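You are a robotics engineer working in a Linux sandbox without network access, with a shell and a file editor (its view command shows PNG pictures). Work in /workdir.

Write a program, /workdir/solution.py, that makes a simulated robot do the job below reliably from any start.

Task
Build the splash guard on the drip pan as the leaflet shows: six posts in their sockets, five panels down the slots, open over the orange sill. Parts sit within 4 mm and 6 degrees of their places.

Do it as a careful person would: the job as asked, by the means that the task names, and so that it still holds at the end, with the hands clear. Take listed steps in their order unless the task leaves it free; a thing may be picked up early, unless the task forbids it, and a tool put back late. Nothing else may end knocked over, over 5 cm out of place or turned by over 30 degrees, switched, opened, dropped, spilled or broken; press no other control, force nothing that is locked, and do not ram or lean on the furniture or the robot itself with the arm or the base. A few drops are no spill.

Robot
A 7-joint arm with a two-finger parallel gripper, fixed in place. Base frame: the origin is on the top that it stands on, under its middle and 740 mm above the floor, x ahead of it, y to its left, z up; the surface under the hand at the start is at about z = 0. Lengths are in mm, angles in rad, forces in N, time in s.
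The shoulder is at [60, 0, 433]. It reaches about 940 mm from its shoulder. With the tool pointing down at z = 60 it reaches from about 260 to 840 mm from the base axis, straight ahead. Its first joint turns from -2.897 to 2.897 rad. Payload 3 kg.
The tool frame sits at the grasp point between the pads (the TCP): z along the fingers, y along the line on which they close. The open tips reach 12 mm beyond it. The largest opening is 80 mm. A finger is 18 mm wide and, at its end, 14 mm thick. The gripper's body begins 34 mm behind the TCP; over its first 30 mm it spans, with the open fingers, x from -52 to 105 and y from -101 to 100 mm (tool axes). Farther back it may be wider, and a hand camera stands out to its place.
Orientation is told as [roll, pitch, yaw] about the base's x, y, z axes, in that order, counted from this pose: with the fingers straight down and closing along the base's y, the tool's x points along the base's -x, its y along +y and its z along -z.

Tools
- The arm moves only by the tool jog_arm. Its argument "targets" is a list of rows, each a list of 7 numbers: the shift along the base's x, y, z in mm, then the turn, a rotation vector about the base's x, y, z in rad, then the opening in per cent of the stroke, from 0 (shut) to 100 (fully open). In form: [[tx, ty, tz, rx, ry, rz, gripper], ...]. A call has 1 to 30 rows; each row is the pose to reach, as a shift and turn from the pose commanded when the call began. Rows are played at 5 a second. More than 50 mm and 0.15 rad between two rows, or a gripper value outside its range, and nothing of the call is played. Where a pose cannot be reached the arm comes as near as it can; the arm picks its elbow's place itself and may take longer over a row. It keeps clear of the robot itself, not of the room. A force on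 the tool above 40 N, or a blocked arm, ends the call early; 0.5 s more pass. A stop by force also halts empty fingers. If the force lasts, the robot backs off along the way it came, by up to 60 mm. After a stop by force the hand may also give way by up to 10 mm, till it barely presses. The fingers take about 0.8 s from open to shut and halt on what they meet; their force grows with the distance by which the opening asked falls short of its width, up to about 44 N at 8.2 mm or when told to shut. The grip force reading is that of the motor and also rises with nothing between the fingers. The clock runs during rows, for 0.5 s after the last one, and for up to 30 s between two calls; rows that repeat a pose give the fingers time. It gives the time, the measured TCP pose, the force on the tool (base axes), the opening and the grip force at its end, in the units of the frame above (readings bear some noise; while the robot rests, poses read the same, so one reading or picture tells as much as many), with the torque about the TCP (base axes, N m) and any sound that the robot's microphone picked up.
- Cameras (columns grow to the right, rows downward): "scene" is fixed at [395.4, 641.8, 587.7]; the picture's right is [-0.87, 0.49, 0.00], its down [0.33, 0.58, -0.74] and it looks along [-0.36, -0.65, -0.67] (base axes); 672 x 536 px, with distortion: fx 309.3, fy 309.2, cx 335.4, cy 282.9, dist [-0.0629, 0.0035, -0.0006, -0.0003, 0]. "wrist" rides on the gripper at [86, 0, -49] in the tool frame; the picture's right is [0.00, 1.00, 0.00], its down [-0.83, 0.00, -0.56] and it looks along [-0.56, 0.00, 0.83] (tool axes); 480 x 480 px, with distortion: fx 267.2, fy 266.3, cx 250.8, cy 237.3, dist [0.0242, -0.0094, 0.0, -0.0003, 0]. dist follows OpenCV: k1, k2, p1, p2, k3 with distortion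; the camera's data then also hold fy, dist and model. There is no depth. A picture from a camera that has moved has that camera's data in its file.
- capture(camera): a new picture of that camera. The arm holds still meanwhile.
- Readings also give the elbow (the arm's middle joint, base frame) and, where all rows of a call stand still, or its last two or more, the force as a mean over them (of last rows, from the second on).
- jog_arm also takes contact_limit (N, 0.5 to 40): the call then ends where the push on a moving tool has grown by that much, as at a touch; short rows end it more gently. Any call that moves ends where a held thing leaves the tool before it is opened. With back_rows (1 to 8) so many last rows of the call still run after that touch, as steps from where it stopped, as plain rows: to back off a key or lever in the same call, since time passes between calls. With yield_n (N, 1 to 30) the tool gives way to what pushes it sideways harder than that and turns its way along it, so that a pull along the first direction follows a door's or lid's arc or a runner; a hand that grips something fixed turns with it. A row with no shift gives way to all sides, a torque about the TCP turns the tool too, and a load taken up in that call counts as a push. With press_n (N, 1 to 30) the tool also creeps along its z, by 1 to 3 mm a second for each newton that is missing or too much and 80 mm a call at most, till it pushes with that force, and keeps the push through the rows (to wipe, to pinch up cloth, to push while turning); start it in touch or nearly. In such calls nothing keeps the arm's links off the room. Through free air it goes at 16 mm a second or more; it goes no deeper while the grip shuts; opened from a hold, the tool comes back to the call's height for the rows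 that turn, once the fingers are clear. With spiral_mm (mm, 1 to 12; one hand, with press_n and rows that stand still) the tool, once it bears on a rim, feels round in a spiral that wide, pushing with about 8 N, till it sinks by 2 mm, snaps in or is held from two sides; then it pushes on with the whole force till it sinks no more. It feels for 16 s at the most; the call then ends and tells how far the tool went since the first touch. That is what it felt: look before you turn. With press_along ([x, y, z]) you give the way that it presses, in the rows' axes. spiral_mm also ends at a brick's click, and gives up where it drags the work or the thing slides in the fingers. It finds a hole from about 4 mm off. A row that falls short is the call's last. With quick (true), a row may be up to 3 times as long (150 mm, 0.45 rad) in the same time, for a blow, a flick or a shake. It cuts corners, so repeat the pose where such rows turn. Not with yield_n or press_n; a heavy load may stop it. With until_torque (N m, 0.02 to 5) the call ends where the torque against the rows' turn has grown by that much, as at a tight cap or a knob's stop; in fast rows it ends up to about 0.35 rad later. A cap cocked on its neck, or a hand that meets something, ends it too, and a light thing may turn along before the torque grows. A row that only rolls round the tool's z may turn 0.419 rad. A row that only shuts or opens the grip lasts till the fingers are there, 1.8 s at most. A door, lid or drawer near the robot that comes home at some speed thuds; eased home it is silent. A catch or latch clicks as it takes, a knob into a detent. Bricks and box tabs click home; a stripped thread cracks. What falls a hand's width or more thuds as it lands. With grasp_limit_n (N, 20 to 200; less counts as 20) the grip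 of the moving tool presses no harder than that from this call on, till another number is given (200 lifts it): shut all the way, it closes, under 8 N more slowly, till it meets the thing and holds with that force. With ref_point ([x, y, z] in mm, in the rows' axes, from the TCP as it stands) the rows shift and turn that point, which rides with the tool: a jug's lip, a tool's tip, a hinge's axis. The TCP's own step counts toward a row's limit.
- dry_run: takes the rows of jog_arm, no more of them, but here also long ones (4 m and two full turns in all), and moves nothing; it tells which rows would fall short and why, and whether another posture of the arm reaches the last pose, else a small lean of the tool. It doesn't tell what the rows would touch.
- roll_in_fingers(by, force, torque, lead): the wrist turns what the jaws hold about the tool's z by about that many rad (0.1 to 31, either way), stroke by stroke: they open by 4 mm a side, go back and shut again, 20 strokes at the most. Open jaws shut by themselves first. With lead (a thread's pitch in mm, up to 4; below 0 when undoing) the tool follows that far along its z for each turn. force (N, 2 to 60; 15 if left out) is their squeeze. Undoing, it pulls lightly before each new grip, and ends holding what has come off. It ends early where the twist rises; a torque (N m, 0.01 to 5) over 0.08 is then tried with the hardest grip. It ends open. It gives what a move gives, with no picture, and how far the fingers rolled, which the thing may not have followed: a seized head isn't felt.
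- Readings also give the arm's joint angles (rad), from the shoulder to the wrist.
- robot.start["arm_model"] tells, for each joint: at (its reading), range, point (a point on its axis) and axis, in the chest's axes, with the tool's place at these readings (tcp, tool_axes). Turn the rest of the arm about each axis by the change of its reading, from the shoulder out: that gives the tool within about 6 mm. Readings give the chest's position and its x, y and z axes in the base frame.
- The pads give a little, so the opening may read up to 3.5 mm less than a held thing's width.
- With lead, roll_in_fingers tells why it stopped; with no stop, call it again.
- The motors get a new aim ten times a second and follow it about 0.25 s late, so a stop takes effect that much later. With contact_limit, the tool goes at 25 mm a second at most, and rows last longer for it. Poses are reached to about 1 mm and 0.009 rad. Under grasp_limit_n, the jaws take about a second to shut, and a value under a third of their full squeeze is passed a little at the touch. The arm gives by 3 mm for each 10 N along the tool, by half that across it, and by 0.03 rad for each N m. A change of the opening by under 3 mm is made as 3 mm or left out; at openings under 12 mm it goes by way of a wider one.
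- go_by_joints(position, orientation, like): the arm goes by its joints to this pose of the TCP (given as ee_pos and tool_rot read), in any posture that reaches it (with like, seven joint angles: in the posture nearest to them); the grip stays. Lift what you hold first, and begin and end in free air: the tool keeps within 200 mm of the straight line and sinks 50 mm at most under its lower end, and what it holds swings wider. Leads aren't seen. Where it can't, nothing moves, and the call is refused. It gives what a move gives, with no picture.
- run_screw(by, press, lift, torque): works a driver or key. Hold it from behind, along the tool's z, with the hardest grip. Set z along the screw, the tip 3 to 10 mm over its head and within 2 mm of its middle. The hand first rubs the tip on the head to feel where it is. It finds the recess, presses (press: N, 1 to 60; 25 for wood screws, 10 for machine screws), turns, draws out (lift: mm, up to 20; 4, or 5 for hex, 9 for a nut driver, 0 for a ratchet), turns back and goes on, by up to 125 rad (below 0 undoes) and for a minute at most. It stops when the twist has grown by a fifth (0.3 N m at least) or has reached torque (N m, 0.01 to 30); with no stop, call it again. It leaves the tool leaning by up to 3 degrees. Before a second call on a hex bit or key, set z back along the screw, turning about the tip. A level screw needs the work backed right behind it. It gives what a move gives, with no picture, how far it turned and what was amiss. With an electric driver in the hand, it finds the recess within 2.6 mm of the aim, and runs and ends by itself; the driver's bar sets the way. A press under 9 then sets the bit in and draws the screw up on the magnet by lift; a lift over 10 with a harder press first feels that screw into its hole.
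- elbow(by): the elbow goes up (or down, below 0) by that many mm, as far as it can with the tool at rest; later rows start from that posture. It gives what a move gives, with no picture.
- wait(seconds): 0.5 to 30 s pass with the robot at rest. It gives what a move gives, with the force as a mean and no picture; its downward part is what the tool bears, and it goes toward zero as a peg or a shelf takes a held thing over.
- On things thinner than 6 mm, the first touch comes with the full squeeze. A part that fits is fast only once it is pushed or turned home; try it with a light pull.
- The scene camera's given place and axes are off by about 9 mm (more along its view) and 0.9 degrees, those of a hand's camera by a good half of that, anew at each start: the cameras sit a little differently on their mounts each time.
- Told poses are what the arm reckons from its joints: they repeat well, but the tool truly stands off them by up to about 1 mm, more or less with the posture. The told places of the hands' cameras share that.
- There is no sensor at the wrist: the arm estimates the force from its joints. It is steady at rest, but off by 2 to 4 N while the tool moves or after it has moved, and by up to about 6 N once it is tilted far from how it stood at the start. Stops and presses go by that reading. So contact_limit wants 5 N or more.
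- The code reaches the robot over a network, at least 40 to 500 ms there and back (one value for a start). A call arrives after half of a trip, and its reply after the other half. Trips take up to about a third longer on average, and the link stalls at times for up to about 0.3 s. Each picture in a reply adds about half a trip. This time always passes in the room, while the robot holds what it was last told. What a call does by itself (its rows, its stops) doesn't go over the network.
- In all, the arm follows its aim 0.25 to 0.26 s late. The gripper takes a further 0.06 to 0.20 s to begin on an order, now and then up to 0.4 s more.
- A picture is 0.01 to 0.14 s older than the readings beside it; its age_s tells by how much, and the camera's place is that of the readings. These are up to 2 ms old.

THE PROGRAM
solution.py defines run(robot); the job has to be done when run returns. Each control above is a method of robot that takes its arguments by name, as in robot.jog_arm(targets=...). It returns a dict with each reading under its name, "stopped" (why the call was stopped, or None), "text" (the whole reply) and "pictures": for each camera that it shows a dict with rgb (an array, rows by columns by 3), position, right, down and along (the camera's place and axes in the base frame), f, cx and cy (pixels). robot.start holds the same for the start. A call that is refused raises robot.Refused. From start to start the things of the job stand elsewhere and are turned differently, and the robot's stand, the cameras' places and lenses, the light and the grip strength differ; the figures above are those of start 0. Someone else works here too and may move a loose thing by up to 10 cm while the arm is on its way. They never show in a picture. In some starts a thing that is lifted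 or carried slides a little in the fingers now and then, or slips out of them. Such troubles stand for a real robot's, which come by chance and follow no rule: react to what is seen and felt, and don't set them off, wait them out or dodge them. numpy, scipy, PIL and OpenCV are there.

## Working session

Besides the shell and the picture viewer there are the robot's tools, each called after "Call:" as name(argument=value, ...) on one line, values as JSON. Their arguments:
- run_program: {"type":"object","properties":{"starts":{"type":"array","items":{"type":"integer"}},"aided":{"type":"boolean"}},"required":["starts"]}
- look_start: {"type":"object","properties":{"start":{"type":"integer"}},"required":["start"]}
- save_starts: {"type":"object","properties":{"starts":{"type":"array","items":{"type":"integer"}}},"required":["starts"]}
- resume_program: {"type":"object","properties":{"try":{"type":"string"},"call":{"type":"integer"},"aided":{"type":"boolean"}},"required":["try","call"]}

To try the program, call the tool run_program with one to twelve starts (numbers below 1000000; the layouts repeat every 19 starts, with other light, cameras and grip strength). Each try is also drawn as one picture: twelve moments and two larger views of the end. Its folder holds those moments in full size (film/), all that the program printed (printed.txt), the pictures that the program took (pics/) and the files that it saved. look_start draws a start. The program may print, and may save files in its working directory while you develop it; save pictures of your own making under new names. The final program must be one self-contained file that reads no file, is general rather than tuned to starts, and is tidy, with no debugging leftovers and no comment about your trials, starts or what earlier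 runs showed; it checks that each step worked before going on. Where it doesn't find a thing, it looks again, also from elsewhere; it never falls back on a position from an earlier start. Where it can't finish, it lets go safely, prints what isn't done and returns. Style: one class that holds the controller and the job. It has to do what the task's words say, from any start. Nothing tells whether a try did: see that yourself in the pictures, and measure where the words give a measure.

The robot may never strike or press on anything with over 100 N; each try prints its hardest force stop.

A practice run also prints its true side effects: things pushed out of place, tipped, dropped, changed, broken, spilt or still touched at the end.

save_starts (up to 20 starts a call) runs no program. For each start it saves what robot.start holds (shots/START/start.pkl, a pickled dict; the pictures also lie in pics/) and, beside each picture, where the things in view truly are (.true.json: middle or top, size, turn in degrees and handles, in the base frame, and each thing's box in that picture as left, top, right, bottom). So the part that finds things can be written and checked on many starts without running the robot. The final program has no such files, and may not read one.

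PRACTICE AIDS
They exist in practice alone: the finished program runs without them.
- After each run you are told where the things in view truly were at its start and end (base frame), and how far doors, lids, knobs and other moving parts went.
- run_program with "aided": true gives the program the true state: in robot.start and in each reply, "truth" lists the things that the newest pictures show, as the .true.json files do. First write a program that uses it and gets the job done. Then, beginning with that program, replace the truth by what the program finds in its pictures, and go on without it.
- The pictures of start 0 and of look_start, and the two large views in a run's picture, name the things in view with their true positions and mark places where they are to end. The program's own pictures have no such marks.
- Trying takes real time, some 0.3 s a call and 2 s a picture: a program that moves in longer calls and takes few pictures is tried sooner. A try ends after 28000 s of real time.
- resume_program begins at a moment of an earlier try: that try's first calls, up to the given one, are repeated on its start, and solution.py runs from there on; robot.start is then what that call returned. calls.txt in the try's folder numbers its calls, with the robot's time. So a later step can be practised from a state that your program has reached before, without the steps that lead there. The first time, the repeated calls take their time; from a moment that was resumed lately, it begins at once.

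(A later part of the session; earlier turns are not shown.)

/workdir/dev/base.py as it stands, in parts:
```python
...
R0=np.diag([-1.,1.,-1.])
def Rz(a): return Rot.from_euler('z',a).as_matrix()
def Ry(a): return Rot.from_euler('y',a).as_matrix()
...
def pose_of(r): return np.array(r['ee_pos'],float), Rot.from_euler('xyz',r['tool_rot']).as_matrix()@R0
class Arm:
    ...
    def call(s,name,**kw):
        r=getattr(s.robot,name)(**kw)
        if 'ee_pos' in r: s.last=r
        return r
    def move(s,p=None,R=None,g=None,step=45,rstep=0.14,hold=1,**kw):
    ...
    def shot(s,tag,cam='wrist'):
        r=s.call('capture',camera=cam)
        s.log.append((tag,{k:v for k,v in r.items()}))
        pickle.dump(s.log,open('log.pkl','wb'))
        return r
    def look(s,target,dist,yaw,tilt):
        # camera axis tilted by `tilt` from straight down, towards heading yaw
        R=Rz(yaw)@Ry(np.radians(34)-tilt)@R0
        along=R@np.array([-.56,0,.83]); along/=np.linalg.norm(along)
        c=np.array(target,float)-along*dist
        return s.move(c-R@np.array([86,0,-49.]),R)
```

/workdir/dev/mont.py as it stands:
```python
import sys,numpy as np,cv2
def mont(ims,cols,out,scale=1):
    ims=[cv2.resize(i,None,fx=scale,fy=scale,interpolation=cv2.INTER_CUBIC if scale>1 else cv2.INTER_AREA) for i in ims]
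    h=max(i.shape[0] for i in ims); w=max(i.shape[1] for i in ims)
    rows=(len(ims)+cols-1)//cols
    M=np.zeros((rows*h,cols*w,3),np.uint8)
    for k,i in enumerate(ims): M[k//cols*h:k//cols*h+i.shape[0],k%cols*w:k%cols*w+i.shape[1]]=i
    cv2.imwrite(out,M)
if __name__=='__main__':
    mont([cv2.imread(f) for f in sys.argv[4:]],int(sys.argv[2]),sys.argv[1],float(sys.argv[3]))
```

View /workdir/pics/a.png

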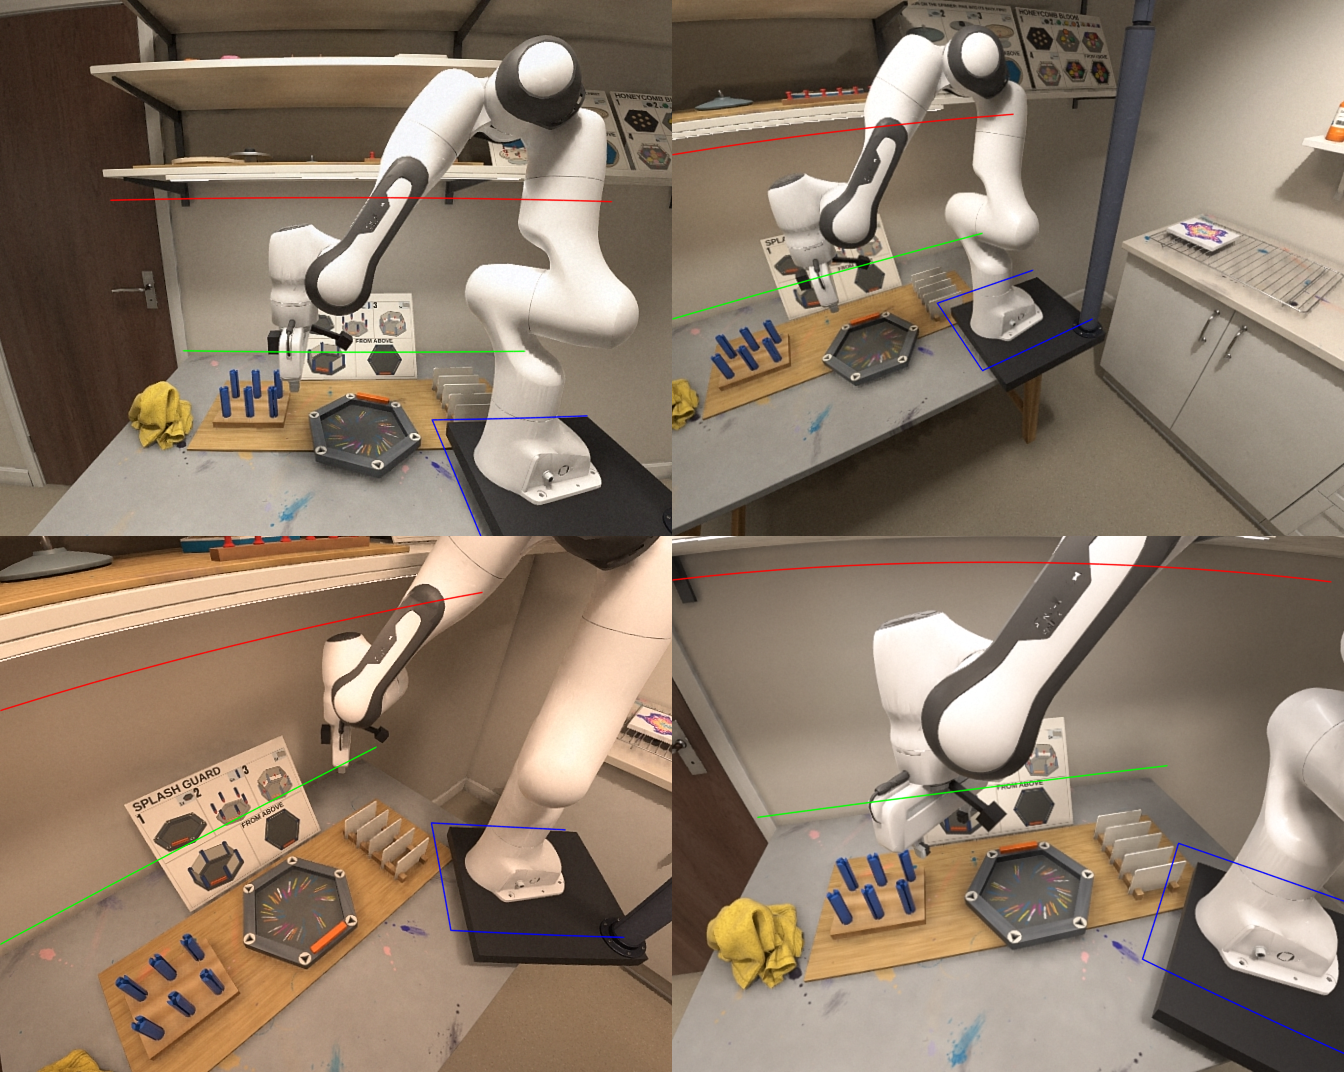

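```bash
cd /workdir; cat > dev/tri.py <<'EOF'
import pickle,numpy as np,cv2,sys
sys.path.insert(0,'dev')
from base import Rz
def ray(pic,uv):
    K=np.array([[pic['f'],0,pic['cx']],[0,pic['fy'],pic['cy']],[0,0,1]])
    x,y=cv2.undistortPoints(np.array([[uv]],float),K,np.array(pic['dist'],float))[0,0]
    d=x*pic['right']+y*pic['down']+pic['along']; return pic['position'],d/np.linalg.norm(d)
def tri(rs):
    A=sum(np.eye(len(d))-np.outer(d,d) for o,d in rs); b=sum((np.eye(len(d))-np.outer(d,d))@o for o,d in rs)
    p=np.linalg.solve(A,b); return p.round(),[round(np.linalg.norm((p-o)-d*((p-o)@d)),1) for o,d in rs]
if __name__=='__main__':
    B={1:(333,-315,180),7:(433,-315,180),11:(529,83,-135),6:(494,48,-135)}
    S={s:pickle.load(open(f'shots/{s}/start.pkl','rb'))['pictures']['scene'] for s in B}
    print(tri([ray(S[s],uv) for s,uv in [(1,(448,421)),(7,(279,310)),(11,(447,292)),(6,(526,328))]]))
    print(tri([ray(S[s],uv) for s,uv in [(7,(333,381)),(11,(468,419)),(6,(481,482))]]))
    print(tri([ray(S[s],uv) for s,uv in [(7,(436,330)),(11,(645,419))]]))
    print(tri([ray(S[s],uv) for s,uv in [(7,(418,328)),(11,(622,398))]]))
    def yz(s,uv):
        o,d=ray(S[s],uv); R=Rz(np.radians(B[s][2])).T; o=R@(o-[*B[s][:2],0]); d=R@d; return o[1:],d[1:]/np.linalg.norm(d[1:])
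    print(tri([yz(1,(300,170)),yz(7,(28,120)),yz(11,(200,46))]))
EOF
python3 dev/tri.py
```

```text
(array([ 127., -178.,   57.]), [np.float64(19.5), np.float64(18.5), np.float64(6.4), np.float64(8.6)])
(array([136., 205.,  63.]), [np.float64(8.4), np.float64(8.0), np.float64(15.3)])
(array([-273.,  179.,   41.]), [np.float64(9.3), np.float64(9.3)])
(array([-252.,  123.,   23.]), [np.float64(15.3), np.float64(15.3)])
(array([133., 671.]), [np.float64(2.3), np.float64(8.9), np.float64(6.7)])
```

```bash
cd /workdir; cat > dev/kin.py <<'EOF'
class Kin:
    def __init__(s,start):
        m=start['arm_model']; o=np.array(start['chest position'],float); C=np.array(start['chest axes'],float).T
        s.at=np.array(m['at']); s.lo,s.hi=np.array(m['range']).T
        s.pt=np.array(m['point'])@C.T+o; ax=np.array(m['axis'])@C.T; s.ax=ax/np.linalg.norm(ax,axis=1)[:,None]
        s.tcp=C@np.array(m['tcp'])+o; s.R=C@Rot.from_matrix(np.array(m['tool_axes']).T).as_matrix()
    def fk(s,q):
        q=np.atleast_2d(q); n=len(q); R=np.tile(np.eye(3),(n,1,1)); t=np.zeros((n,3)); P=[];A=[]
        for j in range(7):
            P.append(R@s.pt[j]+t); A.append(R@s.ax[j])
            R=R@Rot.from_rotvec(np.outer(q[:,j]-s.at[j],s.ax[j])).as_matrix(); t=P[-1]-R@s.pt[j]
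        return R@s.tcp+t,R@s.R,np.stack(P,1),np.stack(A,1)
    def ik(s,p,R,q,iters=40,margin=0.03):
        q=np.atleast_2d(q).astype(float).copy()
        for _ in range(iters):
            tp,tR,P,A=s.fk(q)
            e=np.c_[(p-tp)/300,Rot.from_matrix(R@tR.transpose(0,2,1)).as_rotvec()]
            J=np.concatenate([np.cross(A,tp[:,None]-P)/300,A],2).transpose(0,2,1)
            for _ in range(2):
                dq=(J.transpose(0,2,1)@np.linalg.solve(J@J.transpose(0,2,1)+1e-3*np.eye(6),e[...,None]))[...,0]
                J=J*~(((q<=s.lo+margin)&(dq<0))|((q>=s.hi-margin)&(dq>0)))[:,None,:]
            dq*=np.minimum(1,0.4/(np.abs(dq).max(1,keepdims=True)+1e-9))
            q=np.clip(q+dq,s.lo+margin,s.hi-margin)
        return q,np.linalg.norm(e,axis=1)*300
EOF
cat > dev/e2.py <<'EOF'
def run(robot):
    a=Arm(robot); D=np.radians; K=Kin(robot.start)
    T=robot.start['truth']
    b=[t for t in T if 'board' in t['name']][0]; Rb=Rz(D(b['yaw'])); b=np.array([*b['centre'][:2],0])
    def gj(p,R):
        q1=np.arctan2(p[1],p[0]-60); yaw=np.arctan2(-R[1,0],-R[0,0])
        q7=(q1-yaw+0.785+np.pi)%(2*np.pi)-np.pi-0.785
        q,e=K.ik(p,R,[q1,0.2,0,2.2,0,0.8,q7])
        try: r=a.call('go_by_joints',position=list(map(float,p)),orientation=list(map(float,Rot.from_matrix(R@R0).as_euler('xyz'))),like=q[0].tolist())
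        except robot.Refused as x: print('refused',x); return
        a.p,a.R=np.array(p,float),R; pp,RR=pose_of(r)
        print('gj',np.round(p),'like',q.round(2),e.round(1),'got',r['joint angles'],'err',(pp-p).round(1),Rot.from_matrix(RR@R.T).as_rotvec().round(3),r['stopped'],r['time'],'fk',(K.fk(r['joint angles'])[0]-pp).round(1))
    def dry(tag,ps,R):
        rv=Rot.from_matrix(R@a.R.T).as_rotvec()
        r=robot.dry_run(targets=[[*map(float,p-a.p),*map(float,rv),40.] for p in ps]); print(tag,r['text'].replace('\n',' | '))
        return r
    gj(b+[0,0,220],R0)
    for yaw in [45,225]:
        gj(b+Rb@[300,92,200],Rz(D(yaw))@R0)
        for y,dx,tilt in [(-4,0,0),(-52,0,0),(-100,0,0),(-100,0,20),(-100,40,0),(-100,40,20),(-100,-40,20)]:
            sg=-1 if (dx<0) else 1
            R=Rot.from_rotvec(Rb@[0,D(tilt)*sg,0]).as_matrix()@Rz(D(yaw))@R0
            p=b+Rb@[300+dx,y,80]
            r=dry(f'{yaw} {y} {dx} {tilt}',[p+[0,0,50],p],R)
    print(r.keys())
EOF
cat dev/base.py dev/kin.py dev/e2.py > solution.py
```

```text
(no output)
```

Call:
run_program(starts=[14], aided=true)

```text
start 14: the program ran to its end; ended at 18 s after 17 calls; force stops 0; side effects: none; picture: runs/003_start14/film.png
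truly, at the start (base frame, mm): hexagonal drip pan middle [384.0, 73.0, 27.0], turned -54.0 degrees; slotted corner post middle [685.0, 310.0, 60.0], turned -135.0 degrees; slotted corner post middle [639.0, 264.0, 60.0], turned -110.0 degrees; slotted corner post middle [593.0, 218.0, 60.0], turned -85.0 degrees; slotted corner post middle [748.0, 246.0, 60.0], turned -60.0 degrees; slotted corner post middle [702.0, 200.0, 60.0], turned -35.0 degrees; slotted corner post middle [656.0, 154.0, 60.0], turned -10.0 degrees; guard panel middle [175.0, -129.0, 48.0], turned -135.0 degrees; guard panel middle [209.0, -163.0, 48.0], turned -135.0 degrees; guard panel middle [243.0, -197.0, 48.0], turned -135.0 degrees; guard panel middle [277.0, -231.0, 48.0], turned -135.0 degrees; guard panel middle [311.0, -265.0, 48.0], turned -135.0 degrees; splash guard leaflet middle [647.0, -177.0, 133.0], turned -135.0 degrees; splash guard kit board middle [458.0, 13.0, 14.0], turned -135.0 degrees
truly, at the end (base frame, mm): hexagonal drip pan middle [384.0, 73.0, 27.0], turned -54.0 degrees; slotted corner post middle [685.0, 310.0, 60.0], turned -135.0 degrees; slotted corner post middle [639.0, 264.0, 60.0], turned -110.0 degrees; slotted corner post middle [593.0, 218.0, 60.0], turned -85.0 degrees; slotted corner post middle [748.0, 246.0, 60.0], turned -60.0 degrees; slotted corner post middle [702.0, 200.0, 60.0], turned -35.0 degrees; slotted corner post middle [656.0, 154.0, 60.0], turned -10.0 degrees; guard panel middle [175.0, -129.0, 48.0], turned -135.0 degrees; guard panel middle [209.0, -163.0, 48.0], turned -135.0 degrees; guard panel middle [243.0, -197.0, 48.0], turned -135.0 degrees; guard panel middle [277.0, -231.0, 48.0], turned -135.0 degrees;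 guard panel middle [311.0, -265.0, 48.0], turned -135.0 degrees; splash guard leaflet middle [647.0, -177.0, 133.0], turned -135.0 degrees; splash guard kit board middle [458.0, 13.0, 14.0], turned -135.0 degrees
.1 -0.6  0.5]]
gj [ 311. -264.  200.] like [[-0.81  0.   -0.    2.84 -0.    0.3  -1.6 ]] [0.] got [-0.63, 0.002, -0.18, 2.84, 0.014, 0.3, -1.609] err [-0.1  0.3 -0.4] [ 0.001 -0.004 -0.001] None 5.2 fk [[-0.6  0.6 -0.3]]
45 -4 0 0 every row is in reach
45 -52 0 0 every row is in reach
45 -100 0 0 would fall short: row 1, 2 (row 1: the arm would meet the robot's body; short by 24.0 mm and 0.0 rad; no clear posture reaches the last pose from here)
45 -100 0 20 would fall short: row 1, 2 (row 1: joint 4 at its end (1 is at the shoulder); short by 72.0 mm and 0.122 rad; no clear posture reaches the last pose from here)
45 -100 40 0 would fall short: row 1, 2 (row 1: the arm would meet the robot's body; short by 16.0 mm and 0.0 rad; no clear posture reaches the last pose from here)
45 -100 40 20 would fall short: row 1, 2 (row 1: joint 4 at its end (1 is at the shoulder); short by 41.0 mm and 0.07 rad; no clear posture reaches the last pose from here)
45 -100 -40 20 would fall short: row 1, 2 (row 1: joint 4 at its end (1 is at the shoulder); short by 51.0 mm and 0.087 rad; no clear posture reaches the last pose from here; it does with the tool turned by [-0.367, 0.367, 0.0] rad about the base axes)
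gj [ 311. -264.  200.] like [[-0.81  0.    0.    2.84 -0.    0.3   1.54]] [0.] got [-0.592, 0.003, -0.222, 2.834, -0.016, 0.304, 1.559] err [ 0.1 -0.1 -0.4] [-0.002  0.005  0.   ] None 14.0 fk [[ 0.  -1.2  0.6]]
225 -4 0 0 every row is in reach
225 -52 0 0 every row is in reach
225 -100 0 0 would fall short: row 1, 2 (row 1: the arm would meet the robot's body; short by 24.0 mm and 0.0 rad; no clear posture reaches the last pose from here)
225 -100 0 20 would fall short: row 1, 2 (row 1: joint 4 at its end (1 is at the shoulder); short by 72.0 mm and 0.122 rad; no clear posture reaches the last pose from here)
225 -100 40 0 would fall short: row 1, 2 (row 1: the arm would meet the robot's body; short by 16.0 mm and 0.0 rad; no clear posture reaches the last pose from here)
225 -100 40 20 would fall short: row 1, 2 (row 1: joint 4 at its end (1 is at the shoulder); short by 41.0 mm and 0.07 rad; no clear posture reaches the last pose from here)
225 -100 -40 20 would fall short: row 1, 2 (row 1: joint 4 at its end (1 is at the shoulder); short by 51.0 mm and 0.087 rad; no clear posture reaches the last pose from here; it does with the tool turned by [0.349, 0.349, -0.175] rad about the base axes)
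dict_keys(['stopped', 'text', 'would fall short', 'truth', 'pictures'])
```

```bash
cd /workdir; cat > dev/e3.py <<'EOF'
def run(robot):
    a=Arm(robot); D=np.radians; K=Kin(robot.start)
    T=robot.start['truth']
    b=[t for t in T if 'board' in t['name']][0]; Rb=Rz(D(b['yaw'])); b=np.array([*b['centre'][:2],0])
    def gj(p,R):
        q1=np.arctan2(p[1],p[0]-60); yaw=np.arctan2(-R[1,0],-R[0,0])
        q7=(q1-yaw+0.785+np.pi)%(2*np.pi)-np.pi-0.785
        q,e=K.ik(p,R,[q1,0.2,0,2.2,0,0.8,q7])
        try: r=a.call('go_by_joints',position=list(map(float,p)),orientation=list(map(float,Rot.from_matrix(R@R0).as_euler('xyz'))),like=q[0].tolist())
        except robot.Refused as x: print('refused',x); return
        a.p,a.R=np.array(p,float),R; pp,RR=pose_of(r)
        print('gj',np.round(p),'like',q.round(2),e.round(1),'got',r['joint angles'],r['stopped'],r['time'])
    def dry(tag,ps,R):
        rv=Rot.from_matrix(R@a.R.T).as_rotvec()
        r=robot.dry_run(targets=[[*map(float,p-a.p),*map(float,rv),40.] for p in ps]); print(tag,r['text'].replace('\n',' | ').replace('would fall short: ','').replace(' (1 is at the shoulder)','').replace('reaches the last pose from here',''))
        return r
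    for yaw,sg in [(45,-1),(225,1)]:
        gj(b+Rb@[300+sg*60,0,200],Rz(D(yaw))@R0)
        for tilt in [20,30,40,50,60]:
          for dx in [30,52]:
            R=Rot.from_rotvec(Rb@[0,D(tilt)*sg,0]).as_matrix()@Rz(D(yaw))@R0
            p=b+Rb@[300+dx*sg,-100,80]
            r=dry(f'{yaw} {dx} {tilt} camz {(R@[86,0,-49])[2]:.0f}',[p+[0,0,60],p],R)
        gj(b+Rb@[300-sg*60,0,200],Rz(D(yaw))@R0); sg=-sg
        for tilt in [20,30,40,50,60]:
          for dx in [52]:
            R=Rot.from_rotvec(Rb@[0,D(tilt)*sg,0]).as_matrix()@Rz(D(yaw))@R0
            p=b+Rb@[300+dx*sg,-100,80]
            r=dry(f'{yaw} {dx*sg} {tilt} camz {(R@[86,0,-49])[2]:.0f}',[p+[0,0,60],p],R)
EOF
cat dev/base.py dev/kin.py dev/e3.py > solution.py
```

```text
(no output)
```

Call:
run_program(starts=[14], aided=true)

```text
start 14: the program ran to its end; ended at 20 s after 34 calls; force stops 0; side effects: none; picture: runs/004_start14/film.png
truly, at the start (base frame, mm): hexagonal drip pan middle [384.0, 73.0, 27.0], turned -54.0 degrees; slotted corner post middle [685.0, 310.0, 60.0], turned -135.0 degrees; slotted corner post middle [639.0, 264.0, 60.0], turned -110.0 degrees; slotted corner post middle [593.0, 218.0, 60.0], turned -85.0 degrees; slotted corner post middle [748.0, 246.0, 60.0], turned -60.0 degrees; slotted corner post middle [702.0, 200.0, 60.0], turned -35.0 degrees; slotted corner post middle [656.0, 154.0, 60.0], turned -10.0 degrees; guard panel middle [175.0, -129.0, 48.0], turned -135.0 degrees; guard panel middle [209.0, -163.0, 48.0], turned -135.0 degrees; guard panel middle [243.0, -197.0, 48.0], turned -135.0 degrees; guard panel middle [277.0, -231.0, 48.0], turned -135.0 degrees; guard panel middle [311.0, -265.0, 48.0], turned -135.0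 degrees; splash guard leaflet middle [647.0, -177.0, 133.0], turned -135.0 degrees; splash guard kit board middle [458.0, 13.0, 14.0], turned -135.0 degrees
truly, at the end (base frame, mm): hexagonal drip pan middle [384.0, 73.0, 27.0], turned -54.0 degrees; slotted corner post middle [685.0, 310.0, 60.0], turned -135.0 degrees; slotted corner post middle [639.0, 264.0, 60.0], turned -110.0 degrees; slotted corner post middle [593.0, 218.0, 60.0], turned -85.0 degrees; slotted corner post middle [748.0, 246.0, 60.0], turned -60.0 degrees; slotted corner post middle [702.0, 200.0, 60.0], turned -35.0 degrees; slotted corner post middle [656.0, 154.0, 60.0], turned -10.0 degrees; guard panel middle [175.0, -129.0, 48.0], turned -135.0 degrees; guard panel middle [209.0, -163.0, 48.0], turned -135.0 degrees; guard panel middle [243.0, -197.0, 48.0], turned -135.0 degrees; guard panel middle [277.0, -231.0, 48.0], turned -135.0 degrees; guard panel middle [311.0, -265.0, 48.0], turned -135.0 degrees; splash guard kit board middle [458.0, 13.0, 14.0], turned -135.0 degrees; splash guard leaflet middle [647.0, -177.0, 133.0], turned -135.0 degrees
ure ; it does with the tool turned by [0.244, 0.244, 0.401] rad about the base axes)
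45 52 60 camz -50 row 2 (row 2: the arm would meet the robot's body; short by 39.0 mm and 0.0 rad; no clear posture ; it does with the tool turned by [0.192, 0.192, 0.454] rad about the base axes)
refused it found no way there; nothing moved
225 30 20 camz 75 row 1, 2 (row 1: joint 4 at its end; short by 67.0 mm and 0.489 rad; no clear posture )
225 52 20 camz 75 row 1, 2 (row 1: joint 4 at its end; short by 59.0 mm and 0.419 rad; no clear posture )
225 30 30 camz 85 row 1, 2 (row 1: joint 4 at its end; short by 24.0 mm and 0.192 rad; no clear posture )
225 52 30 camz 85 row 2 (row 2: the arm would meet the robot's body; short by 40.0 mm and 0.0 rad; no clear posture )
225 30 40 camz 93 row 2 (row 2: the arm would meet the robot's body; short by 40.0 mm and 0.0 rad; no clear posture )
225 52 40 camz 93 row 2 (row 2: the arm would meet the robot's body; short by 40.0 mm and 0.0 rad; no clear posture )
225 30 50 camz 97 row 2 (row 2: the arm would meet the robot's body; short by 40.0 mm and 0.0 rad; no clear posture )
225 52 50 camz 97 row 2 (row 2: the arm would meet the robot's body; short by 39.0 mm and 0.0 rad; no clear posture ; it does with the tool turned by [0.244, 0.244, 0.401] rad about the base axes)
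225 30 60 camz 99 row 2 (row 2: the arm would meet the robot's body; short by 39.0 mm and 0.0 rad; no clear posture )
225 52 60 camz 99 row 2 (row 2: the arm would meet the robot's body; short by 39.0 mm and 0.0 rad; no clear posture ; it does with the tool turned by [0.192, 0.192, 0.454] rad about the base axes)
gj [ 288. -157.  200.] like [[ 0.11 -0.2  -0.87  3.01 -0.47  0.34  2.05]] [21.8] got [1.543, 0.492, -1.78, 3.009, 1.134, 0.531, 1.014] None 17.7
225 -52 20 camz 17 row 1, 2 (row 1: joint 4 at its end; short by 83.0 mm and 0.244 rad; no clear posture ; it does with the tool turned by [0.175, 0.175, -0.087] rad about the base axes)
225 -52 30 camz -1 row 1, 2 (row 1: joint 4 at its end; short by 71.0 mm and 0.314 rad; no clear posture ; it does with the tool turned by [0.157, 0.157, -0.122] rad about the base axes)
225 -52 40 camz -18 row 1, 2 (row 1: the arm would meet the robot's body; short by 9.0 mm and 0.052 rad; another posture of the arm reaches the last pose)
225 -52 50 camz -34 row 1, 2 (row 1: the arm would meet the robot's body; short by 3.0 mm and 0.017 rad; another posture of the arm reaches the last pose)
225 -52 60 camz -50 every row is in reach
```

```bash
cd /workdir; cat runs/004_start14/printed.txt | cut -c1-230
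```

```text
refused it found no way there; nothing moved
45 30 20 camz 75 row 1, 2 (row 1: joint 4 at its end; short by 60.0 mm and 0.175 rad; no clear posture ; it does with the tool turned by [-0.017, 0.506, -0.122] rad about the base axes)
45 52 20 camz 75 row 1, 2 (row 1: joint 4 at its end; short by 47.0 mm and 0.14 rad; no clear posture ; it does with the tool turned by [-0.192, 0.192, 0.0] rad about the base axes)
45 30 30 camz 85 row 1, 2 (row 1: joint 4 at its end; short by 32.0 mm and 0.105 rad; no clear posture ; it does with the tool turned by [-0.017, 0.244, -0.087] rad about the base axes)
45 52 30 camz 85 row 1, 2 (row 1: joint 4 at its end; short by 11.0 mm and 0.035 rad; no clear posture ; it does with the tool turned by [-0.192, 0.192, 0.0] rad about the base axes)
45 30 40 camz 93 row 1, 2 (row 1: the arm would meet the robot's body; short by 24.0 mm and 0.087 rad; no clear posture ; it does with the tool turned by [-0.035, 0.227, -0.122] rad about the base axes)
45 52 40 camz 93 row 1, 2 (row 1: the arm would meet the robot's body; short by 6.0 mm and 0.017 rad; another posture of the arm reaches the last pose)
45 30 50 camz 97 row 1, 2 (row 1: the arm would meet the robot's body; short by 14.0 mm and 0.052 rad; no clear posture ; it does with the tool turned by [-0.052, 0.209, -0.14] rad about the base axes)
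45 52 50 camz 97 row 1, 2 (row 1: the arm would meet the robot's body; short by 3.0 mm and 0.017 rad; another posture of the arm reaches the last pose)
45 30 60 camz 99 row 1, 2 (row 1: the arm would meet the robot's body; short by 12.0 mm and 0.052 rad; no clear posture ; it does with the tool turned by [-0.192, 0.192, 0.0] rad about the base axes)
45 52 60 camz 99 every row is in reach
refused it found no way there; nothing moved
45 52 20 camz 17 row 1, 2 (row 1: joint 4 at its end; short by 105.0 mm and 0.279 rad; no clear posture )
45 52 30 camz -1 row 1, 2 (row 1: joint 4 at its end; short by 91.0 mm and 0.262 rad; no clear posture )
45 52 40 camz -18 row 2 (row 2: the arm would meet the robot's body; short by 40.0 mm and 0.0 rad; no clear posture )
45 52 50 camz -34 row 2 (row 2: the arm would meet the robot's body; short by 39.0 mm and 0.0 rad; no clear posture ; it does with the tool turned by [0.244, 0.244, 0.401] rad about the base axes)
45 52 60 camz -50 row 2 (row 2: the arm would meet the robot's body; short by 39.0 mm and 0.0 rad; no clear posture ; it does with the tool turned by [0.192, 0.192, 0.454] rad about the base axes)
refused it found no way there; nothing moved
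225 30 20 camz 75 row 1, 2 (row 1: joint 4 at its end; short by 67.0 mm and 0.489 rad; no clear posture )
225 52 20 camz 75 row 1, 2 (row 1: joint 4 at its end; short by 59.0 mm and 0.419 rad; no clear posture )
225 30 30 camz 85 row 1, 2 (row 1: joint 4 at its end; short by 24.0 mm and 0.192 rad; no clear posture )
225 52 30 camz 85 row 2 (row 2: the arm would meet the robot's body; short by 40.0 mm and 0.0 rad; no clear posture )
225 30 40 camz 93 row 2 (row 2: the arm would meet the robot's body; short by 40.0 mm and 0.0 rad; no clear posture )
225 52 40 camz 93 row 2 (row 2: the arm would meet the robot's body; short by 40.0 mm and 0.0 rad; no clear posture )
225 30 50 camz 97 row 2 (row 2: the arm would meet the robot's body; short by 40.0 mm and 0.0 rad; no clear posture )
225 52 50 camz 97 row 2 (row 2: the arm would meet the robot's body; short by 39.0 mm and 0.0 rad; no clear posture ; it does with the tool turned by [0.244, 0.244, 0.401] rad about the base axes)
225 30 60 camz 99 row 2 (row 2: the arm would meet the robot's body; short by 39.0 mm and 0.0 rad; no clear posture )
225 52 60 camz 99 row 2 (row 2: the arm would meet the robot's body; short by 39.0 mm and 0.0 rad; no clear posture ; it does with the tool turned by [0.192, 0.192, 0.454] rad about the base axes)
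gj [ 288. -157.  200.] like [[ 0.11 -0.2  -0.87  3.01 -0.47  0.34  2.05]] [21.8] got [1.543, 0.492, -1.78, 3.009, 1.134, 0.531, 1.014] None 17.7
225 -52 20 camz 17 row 1, 2 (row 1: joint 4 at its end; short by 83.0 mm and 0.244 rad; no clear posture ; it does with the tool turned by [0.175, 0.175, -0.087] rad about the base axes)
225 -52 30 camz -1 row 1, 2 (row 1: joint 4 at its end; short by 71.0 mm and 0.314 rad; no clear posture ; it does with the tool turned by [0.157, 0.157, -0.122] rad about the base axes)
225 -52 40 camz -18 row 1, 2 (row 1: the arm would meet the robot's body; short by 9.0 mm and 0.052 rad; another posture of the arm reaches the last pose)
225 -52 50 camz -34 row 1, 2 (row 1: the arm would meet the robot's body; short by 3.0 mm and 0.017 rad; another posture of the arm reaches the last pose)
225 -52 60 camz -50 every row is in reach
```

```bash
cd /workdir; cat > dev/e4.py <<'EOF'
def run(robot):
    a=Arm(robot); D=np.radians; K=Kin(robot.start)
    print(robot.start['text'])
    s=np.array([529,83,0])+Rz(D(-135))@np.array([135,0,40])
    r=a.look(s,130,0,0); print(r['text'])
    a.shot('s','scene')
    r=a.look(s,130,0,0); print(r['text'])
    a.shot('s','scene')
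EOF
cat dev/base.py dev/kin.py dev/e4.py > solution.py; python3 dev/mont.py pics/a.png 2 1 shots/14/pics/000_scene.png runs/002_start11/film/04_16s.png
```

```text
(no output)
```

Call:
resume_program(try="002_start11", call=12)

```text
start 11: the program ran to its end; ended at 17 s after 4 calls; force stops 1, the hardest at 40 N; side effects: none; picture: runs/005_start11/film.png
truly, at the start (base frame, mm): hexagonal drip pan middle [529.0, 83.0, 27.0], turned -135.0 degrees; slotted corner post middle [755.0, 380.0, 60.0], turned -135.0 degrees; slotted corner post middle [709.0, 334.0, 60.0], turned -110.0 degrees; slotted corner post middle [663.0, 288.0, 60.0], turned -85.0 degrees; slotted corner post middle [819.0, 317.0, 60.0], turned -60.0 degrees; slotted corner post middle [773.0, 271.0, 60.0], turned -35.0 degrees; slotted corner post middle [727.0, 225.0, 60.0], turned -10.0 degrees; guard panel middle [246.0, -58.0, 48.0], turned -135.0 degrees; guard panel middle [280.0, -92.0, 48.0], turned -135.0 degrees; guard panel middle [314.0, -126.0, 48.0], turned -135.0 degrees; guard panel middle [348.0, -160.0, 48.0], turned -135.0 degrees; guard panel middle [382.0, -194.0, 48.0], turned -135.0 degrees; splash guard leaflet middle [718.0, -106.0, 133.0], turned -135.0 degrees; splash guard kit board middle [529.0, 83.0, 14.0], turned -135.0 degrees
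truly, at the end (base frame, mm): hexagonal drip pan middle [529.0, 83.0, 27.0], turned -135.0 degrees; slotted corner post middle [755.0, 380.0, 60.0], turned -135.0 degrees; slotted corner post middle [709.0, 334.0, 60.0], turned -110.0 degrees; slotted corner post middle [663.0, 288.0, 60.0], turned -85.0 degrees; slotted corner post middle [819.0, 317.0, 60.0], turned -60.0 degrees; slotted corner post middle [773.0, 271.0, 60.0], turned -35.0 degrees; slotted corner post middle [727.0, 225.0, 60.0], turned -10.0 degrees; guard panel middle [246.0, -58.0, 48.0], turned -135.0 degrees; guard panel middle [280.0, -92.0, 48.0], turned -135.0 degrees; guard panel middle [314.0, -126.0, 48.0], turned -135.0 degrees; guard panel middle [348.0, -160.0, 48.0], turned -135.0 degrees; guard panel middle [382.0, -194.0, 48.0], turned -135.0 degrees; splash guard kit board middle [529.0, 83.0, 14.0], turned -135.0 degrees; splash guard leaflet middle [718.0, -106.0, 133.0], turned -135.0 degrees
time: 14.8
ee_pos: [433.5, -12.3, 80.0]
tool_rot: [0.002, -0.002, 0.0]
wrist_force: [1.0, -1.0, 0.3]
ft_torque: [0.25, 0.0, 0.0]
gripper_width: 79.9
grip_force: 0.1
joint angles: [-0.131, 0.494, -0.028, 2.67, -0.576, -0.028, 0.419]
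elbow: [279.8, -31.9, 671.8]
joints allow a turn about the tool's z of: [3.142, -4.538]
chest position: [-0.1, -0.0, 433.1]
chest axes: [[1.0, 0.0, 0.0], [0.0, 1.0, 0.0], [0.0, 0.0, 1.0]]
hardest press of base, trunk or arm so far: 37 N
stops so far: 2, the hardest at 40 N
move [477.4 -12.5  81.3] err [-43.7   4.3  -0.9] [ 0.003 -0.581  0.01 ] F [0.9, -0.5, -0.6] w 79.9 0.1 stopped in row 2: the arm was blocked (forearm on something outside); the commanded pose is now the measured one t 16.0 []
time: 16.0
ee_pos: [433.7, -8.2, 80.4]
tool_rot: [0.0, 0.012, 0.01]
wrist_force: [0.9, -0.5, -0.6]
ft_torque: [0.13, 0.1, 0.05]
gripper_width: 79.9
grip_force: 0.1
joint angles: [-0.147, 0.49, -0.002, 2.663, -0.571, 0.0, 0.412]
elbow: [279.0, -33.0, 673.0]
joints allow a turn about the tool's z of: [2.967, -4.538]
the forearm leant on something, up to 49 N
chest position: [-0.1, -0.0, 433.1]
chest axes: [[1.0, -0.0001, 0.0002], [0.0001, 1.0, -0.0001], [-0.0002, 0.0001, 1.0]]
hardest press of base, trunk or arm so far: 48 N
stops so far: 3, the hardest at 40 N
stopped in row 2: the arm was blocked (forearm on something outside); the commanded pose is now the measured one
move [477.4 -12.5  81.3] err [-43.1   5.6  -0.9] [ 0.005 -0.577  0.016] F [1.4, -0.3, -0.7] w 79.9 0.0 stopped in row 2: the arm was blocked (forearm on something outside); the commanded pose is now the measured one t 17.1 []
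time: 17.1
ee_pos: [434.3, -6.9, 80.4]
tool_rot: [0.0, 0.016, 0.016]
wrist_force: [1.4, -0.3, -0.7]
ft_torque: [0.12, 0.14, -0.06]
gripper_width: 79.9
grip_force: 0.0
joint angles: [-0.15, 0.489, 0.005, 2.662, -0.571, 0.009, 0.408]
elbow: [279.0, -33.0, 673.0]
joints allow a turn about the tool's z of: [2.967, -4.538]
the forearm leant on something, up to 37 N
chest position: [-0.1, -0.0, 433.1]
chest axes: [[1.0, 0.0, 0.0001], [0.0, 1.0, -0.0001], [-0.0001, 0.0001, 1.0]]
hardest press of base, trunk or arm so far: 48 N
stops so far: 4, the hardest at 40 N
stopped in row 2: the arm was blocked (forearm on something outside); the commanded pose is now the measured one
```

View /workdir/pics/a.png

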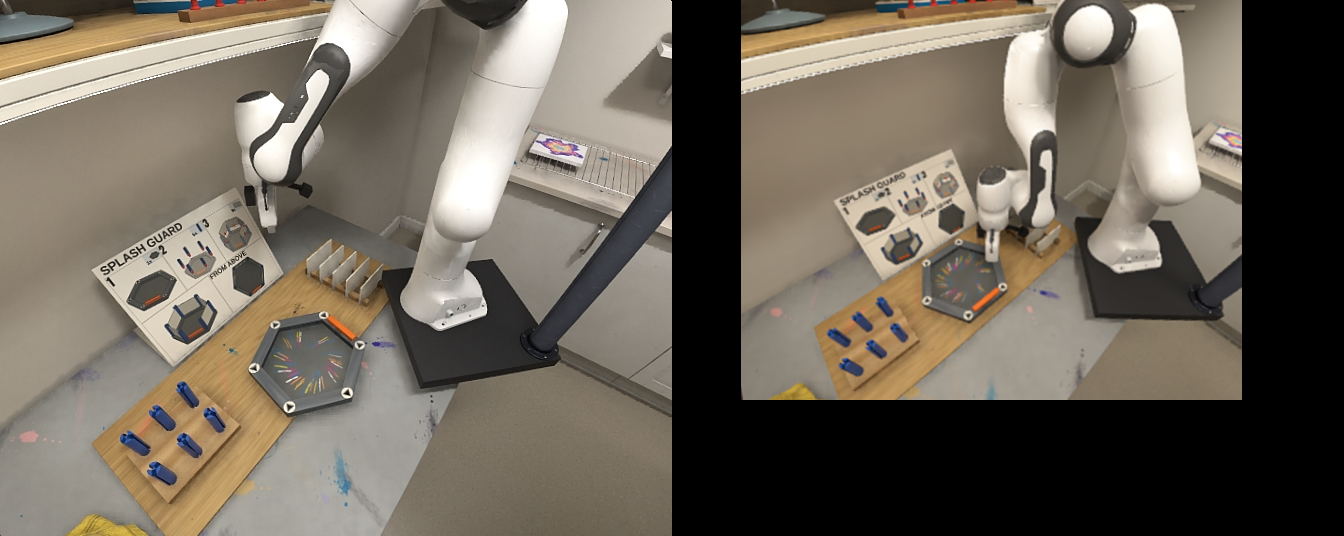

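```bash
cd /workdir; cat > dev/e5.py <<'EOF'
def run(robot):
    a=Arm(robot); D=np.radians; K=Kin(robot.start)
    a.move([550,0,300],Rz(D(-90))@R0)
    for p,t in [([550,0,330],70),([550,-100,280],85),([550,100,450],60),([550,-150,400],90)]:
        r=a.move(p,Rz(D(-90))@Ry(-D(t))@R0); print(r['joint angles']); a.shot('s')
    a.move([550,0,300],Rz(D(-90))@R0)
    a.move([400,0,250],Rz(D(180-45))@R0) if 0 else None
    a.move([400,-150,220],Rz(D(-140))@R0); a.shot('plate')
    a.move([330,-200,200],Rz(D(-140))@R0); a.shot('plate')
EOF
cat dev/base.py dev/kin.py dev/e5.py > solution.py
```

```text
(no output)
```

Call:
run_program(starts=[7])

```text
start 7: the program ran to its end; ended at 21 s after 14 calls; force stops 0; side effects: none; picture: runs/006_start7/film.png
truly, at the start (base frame, mm): hexagonal drip pan middle [401.0, -185.0, 27.0], turned -2.0 degrees; slotted corner post middle [803.0, -265.0, 60.0], turned 180.0 degrees; slotted corner post middle [738.0, -265.0, 60.0], turned -155.0 degrees; slotted corner post middle [673.0, -265.0, 60.0], turned -130.0 degrees; slotted corner post middle [803.0, -355.0, 60.0], turned -105.0 degrees; slotted corner post middle [738.0, -355.0, 60.0], turned -80.0 degrees; slotted corner post middle [673.0, -355.0, 60.0], turned -55.0 degrees; guard panel middle [133.0, -215.0, 48.0], turned 180.0 degrees; guard panel middle [133.0, -263.0, 48.0], turned 180.0 degrees; guard panel middle [133.0, -311.0, 48.0], turned 180.0 degrees; guard panel middle [133.0, -359.0, 48.0], turned 180.0 degrees; guard panel middle [133.0, -407.0, 48.0], turned 180.0 degrees; splash guard kit board middle [433.0, -315.0, 14.0], turned 180.0 degrees
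truly, at the end (base frame, mm): hexagonal drip pan middle [401.0, -185.0, 27.0], turned -2.0 degrees; slotted corner post middle [803.0, -265.0, 60.0], turned 180.0 degrees; slotted corner post middle [738.0, -265.0, 60.0], turned -155.0 degrees; slotted corner post middle [673.0, -265.0, 60.0], turned -130.0 degrees; slotted corner post middle [803.0, -355.0, 60.0], turned -105.0 degrees; slotted corner post middle [738.0, -355.0, 60.0], turned -80.0 degrees; slotted corner post middle [673.0, -355.0, 60.0], turned -55.0 degrees; guard panel middle [133.0, -215.0, 48.0], turned 180.0 degrees; guard panel middle [133.0, -263.0, 48.0], turned 180.0 degrees; guard panel middle [133.0, -311.0, 48.0], turned 180.0 degrees; guard panel middle [133.0, -359.0, 48.0], turned 180.0 degrees; guard panel middle [133.0, -407.0, 48.0], turned 180.0 degrees; splash guard kit board middle [433.0, -315.0, 14.0], turned 180.0 degrees; splash guard leaflet middle [433.0, -583.0, 133.0], turned 180.0 degrees
move [550.   0. 300.] err [-0.4  0.2 -0.3] [ 0.002 -0.002 -0.005] F [-1.0, 0.6, 0.1] w 80.0 0.1 None t 3.2 []
move [550.   0. 330.] err [-0.1  0.3  0.3] [-0.001 -0.004 -0.002] F [1.6, -1.6, -0.8] w 80.0 0.1 None t 6.4 []
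[1.595, 0.857, -1.321, 2.264, -0.407, 1.035, 2.075]
move [ 550. -100.  280.] err [0.3 0.  0.3] [ 0.     0.004 -0.002] F [1.7, -0.6, 1.3] w 80.0 0.0 None t 8.2 []
[1.461, 1.29, -1.258, 2.318, -0.302, 0.803, 2.068]
move [550. 100. 450.] err [0.1 0.5 0.2] [ 0.    -0.    -0.002] F [0.5, -1.4, 0.5] w 80.0 0.0 None t 10.6 []
[1.82, 1.089, -1.639, 2.061, 0.042, 1.302, 1.609]
move [ 550. -150.  400.] err [0.  0.  0.4] [-0.004  0.001 -0.005] F [1.8, -1.7, 0.4] w 80.0 0.1 None t 13.1 []
[1.497, 1.475, -1.508, 2.412, -0.168, 0.674, 1.758]
move [550.   0. 300.] err [-0.2  0.1  0.5] [-0.003 -0.     0.002] F [-0.4, -0.8, 0.0] w 80.0 0.1 None t 16.6 []
move [ 400. -150.  220.] err [-0.5  0.1 -0.3] [ 0.004 -0.002 -0.002] F [0.5, 0.7, -0.3] w 80.0 0.1 None t 18.9 []
move [ 330. -200.  200.] err [0.4 0.3 0.1] [ 0.004 -0.002 -0.001] F [0.1, -1.1, 0.3] w 80.0 0.0 None t 20.4 []
```

```bash
cd /workdir; P=$(ls -d runs/006*)/pics; python3 dev/mont.py pics/a.png 3 1 $(ls $P/*_wrist.png | tail -6)
```

```text
(no output)
```

View /workdir/pics/a.png

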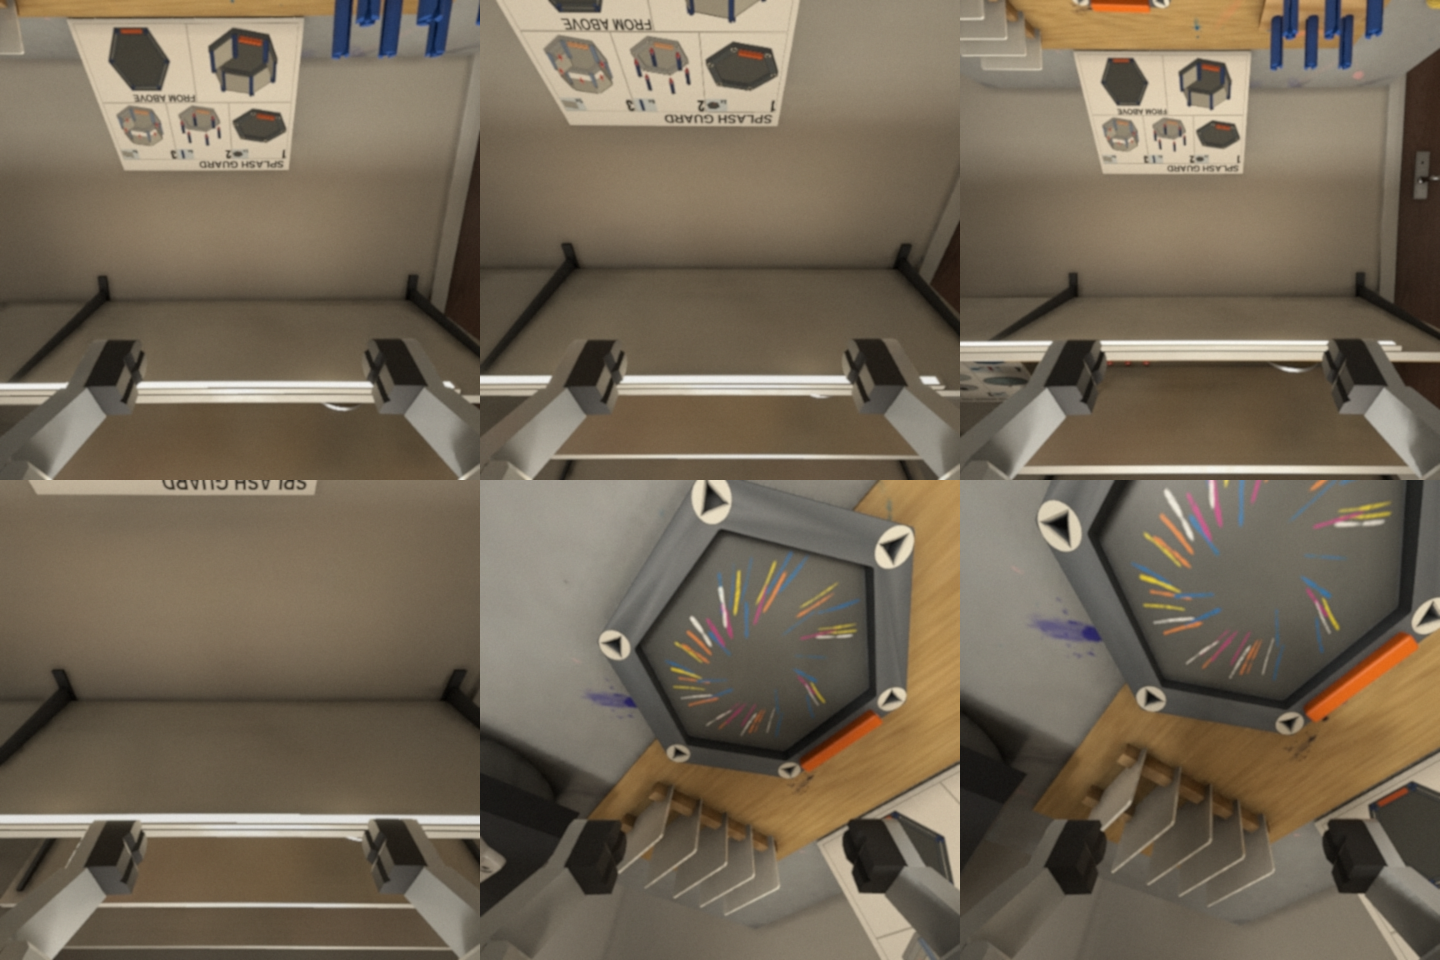

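```bash
cd /workdir; python3 - <<'EOF'
import sys,pickle,numpy as np; sys.path.insert(0,'dev')
from tri import *
L=[r['pictures']['wrist'] for t,r in pickle.load(open('runs/006_start7/log.pkl','rb'))]
def yz(k,v):
    o,d=ray(L[k],(250,v)); return np.array([-(o[1]+315),o[2]]),np.array([-d[1],d[2]])/np.linalg.norm(d[1:])
for name,vs in [('strip back',(381,376,341,334)),('front top',(402,395,360,356)),('wall/shelf',(299,267,296,222))]:
    print(name,tri([yz(k,v) for k,v in enumerate(vs)]))
print('leaflet top',tri([yz(k,v) for k,v in enumerate((170,126,173,14))]))
for k in range(4): print([ (v,int(L[k]['rgb'][v,250].mean())) for v in range(*[(378,406),(372,400),(338,366),(330,360)][k],2)])
EOF
```

```text
strip back (array([ 29., 650.]), [np.float64(1.3), np.float64(0.6), np.float64(0.6), np.float64(0.1)])
front top (array([ 14., 682.]), [np.float64(1.1), np.float64(0.7), np.float64(0.5), np.float64(0.1)])
wall/shelf (array([370., 659.]), [np.float64(2.1), np.float64(2.9), np.float64(0.3), np.float64(5.3)])
leaflet top (array([311., 265.]), [np.float64(0.4), np.float64(0.3), np.float64(0.2), np.float64(0.0)])
[(378, 98), (380, 133), (382, 220), (384, 240), (386, 213), (388, 166), (390, 234), (392, 221), (394, 158), (396, 219), (398, 223), (400, 215), (402, 152), (404, 79)]
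[(372, 89), (374, 121), (376, 213), (378, 237), (380, 236), (382, 204), (384, 171), (386, 225), (388, 169), (390, 218), (392, 228), (394, 184), (396, 97), (398, 91)]
[(338, 109), (340, 180), (342, 245), (344, 210), (346, 203), (348, 215), (350, 175), (352, 194), (354, 212), (356, 212), (358, 207), (360, 136), (362, 57), (364, 48)]
[(330, 87), (332, 98), (334, 194), (336, 224), (338, 224), (340, 224), (342, 196), (344, 163), (346, 221), (348, 189), (350, 169), (352, 218), (354, 214), (356, 165), (358, 95)]
```

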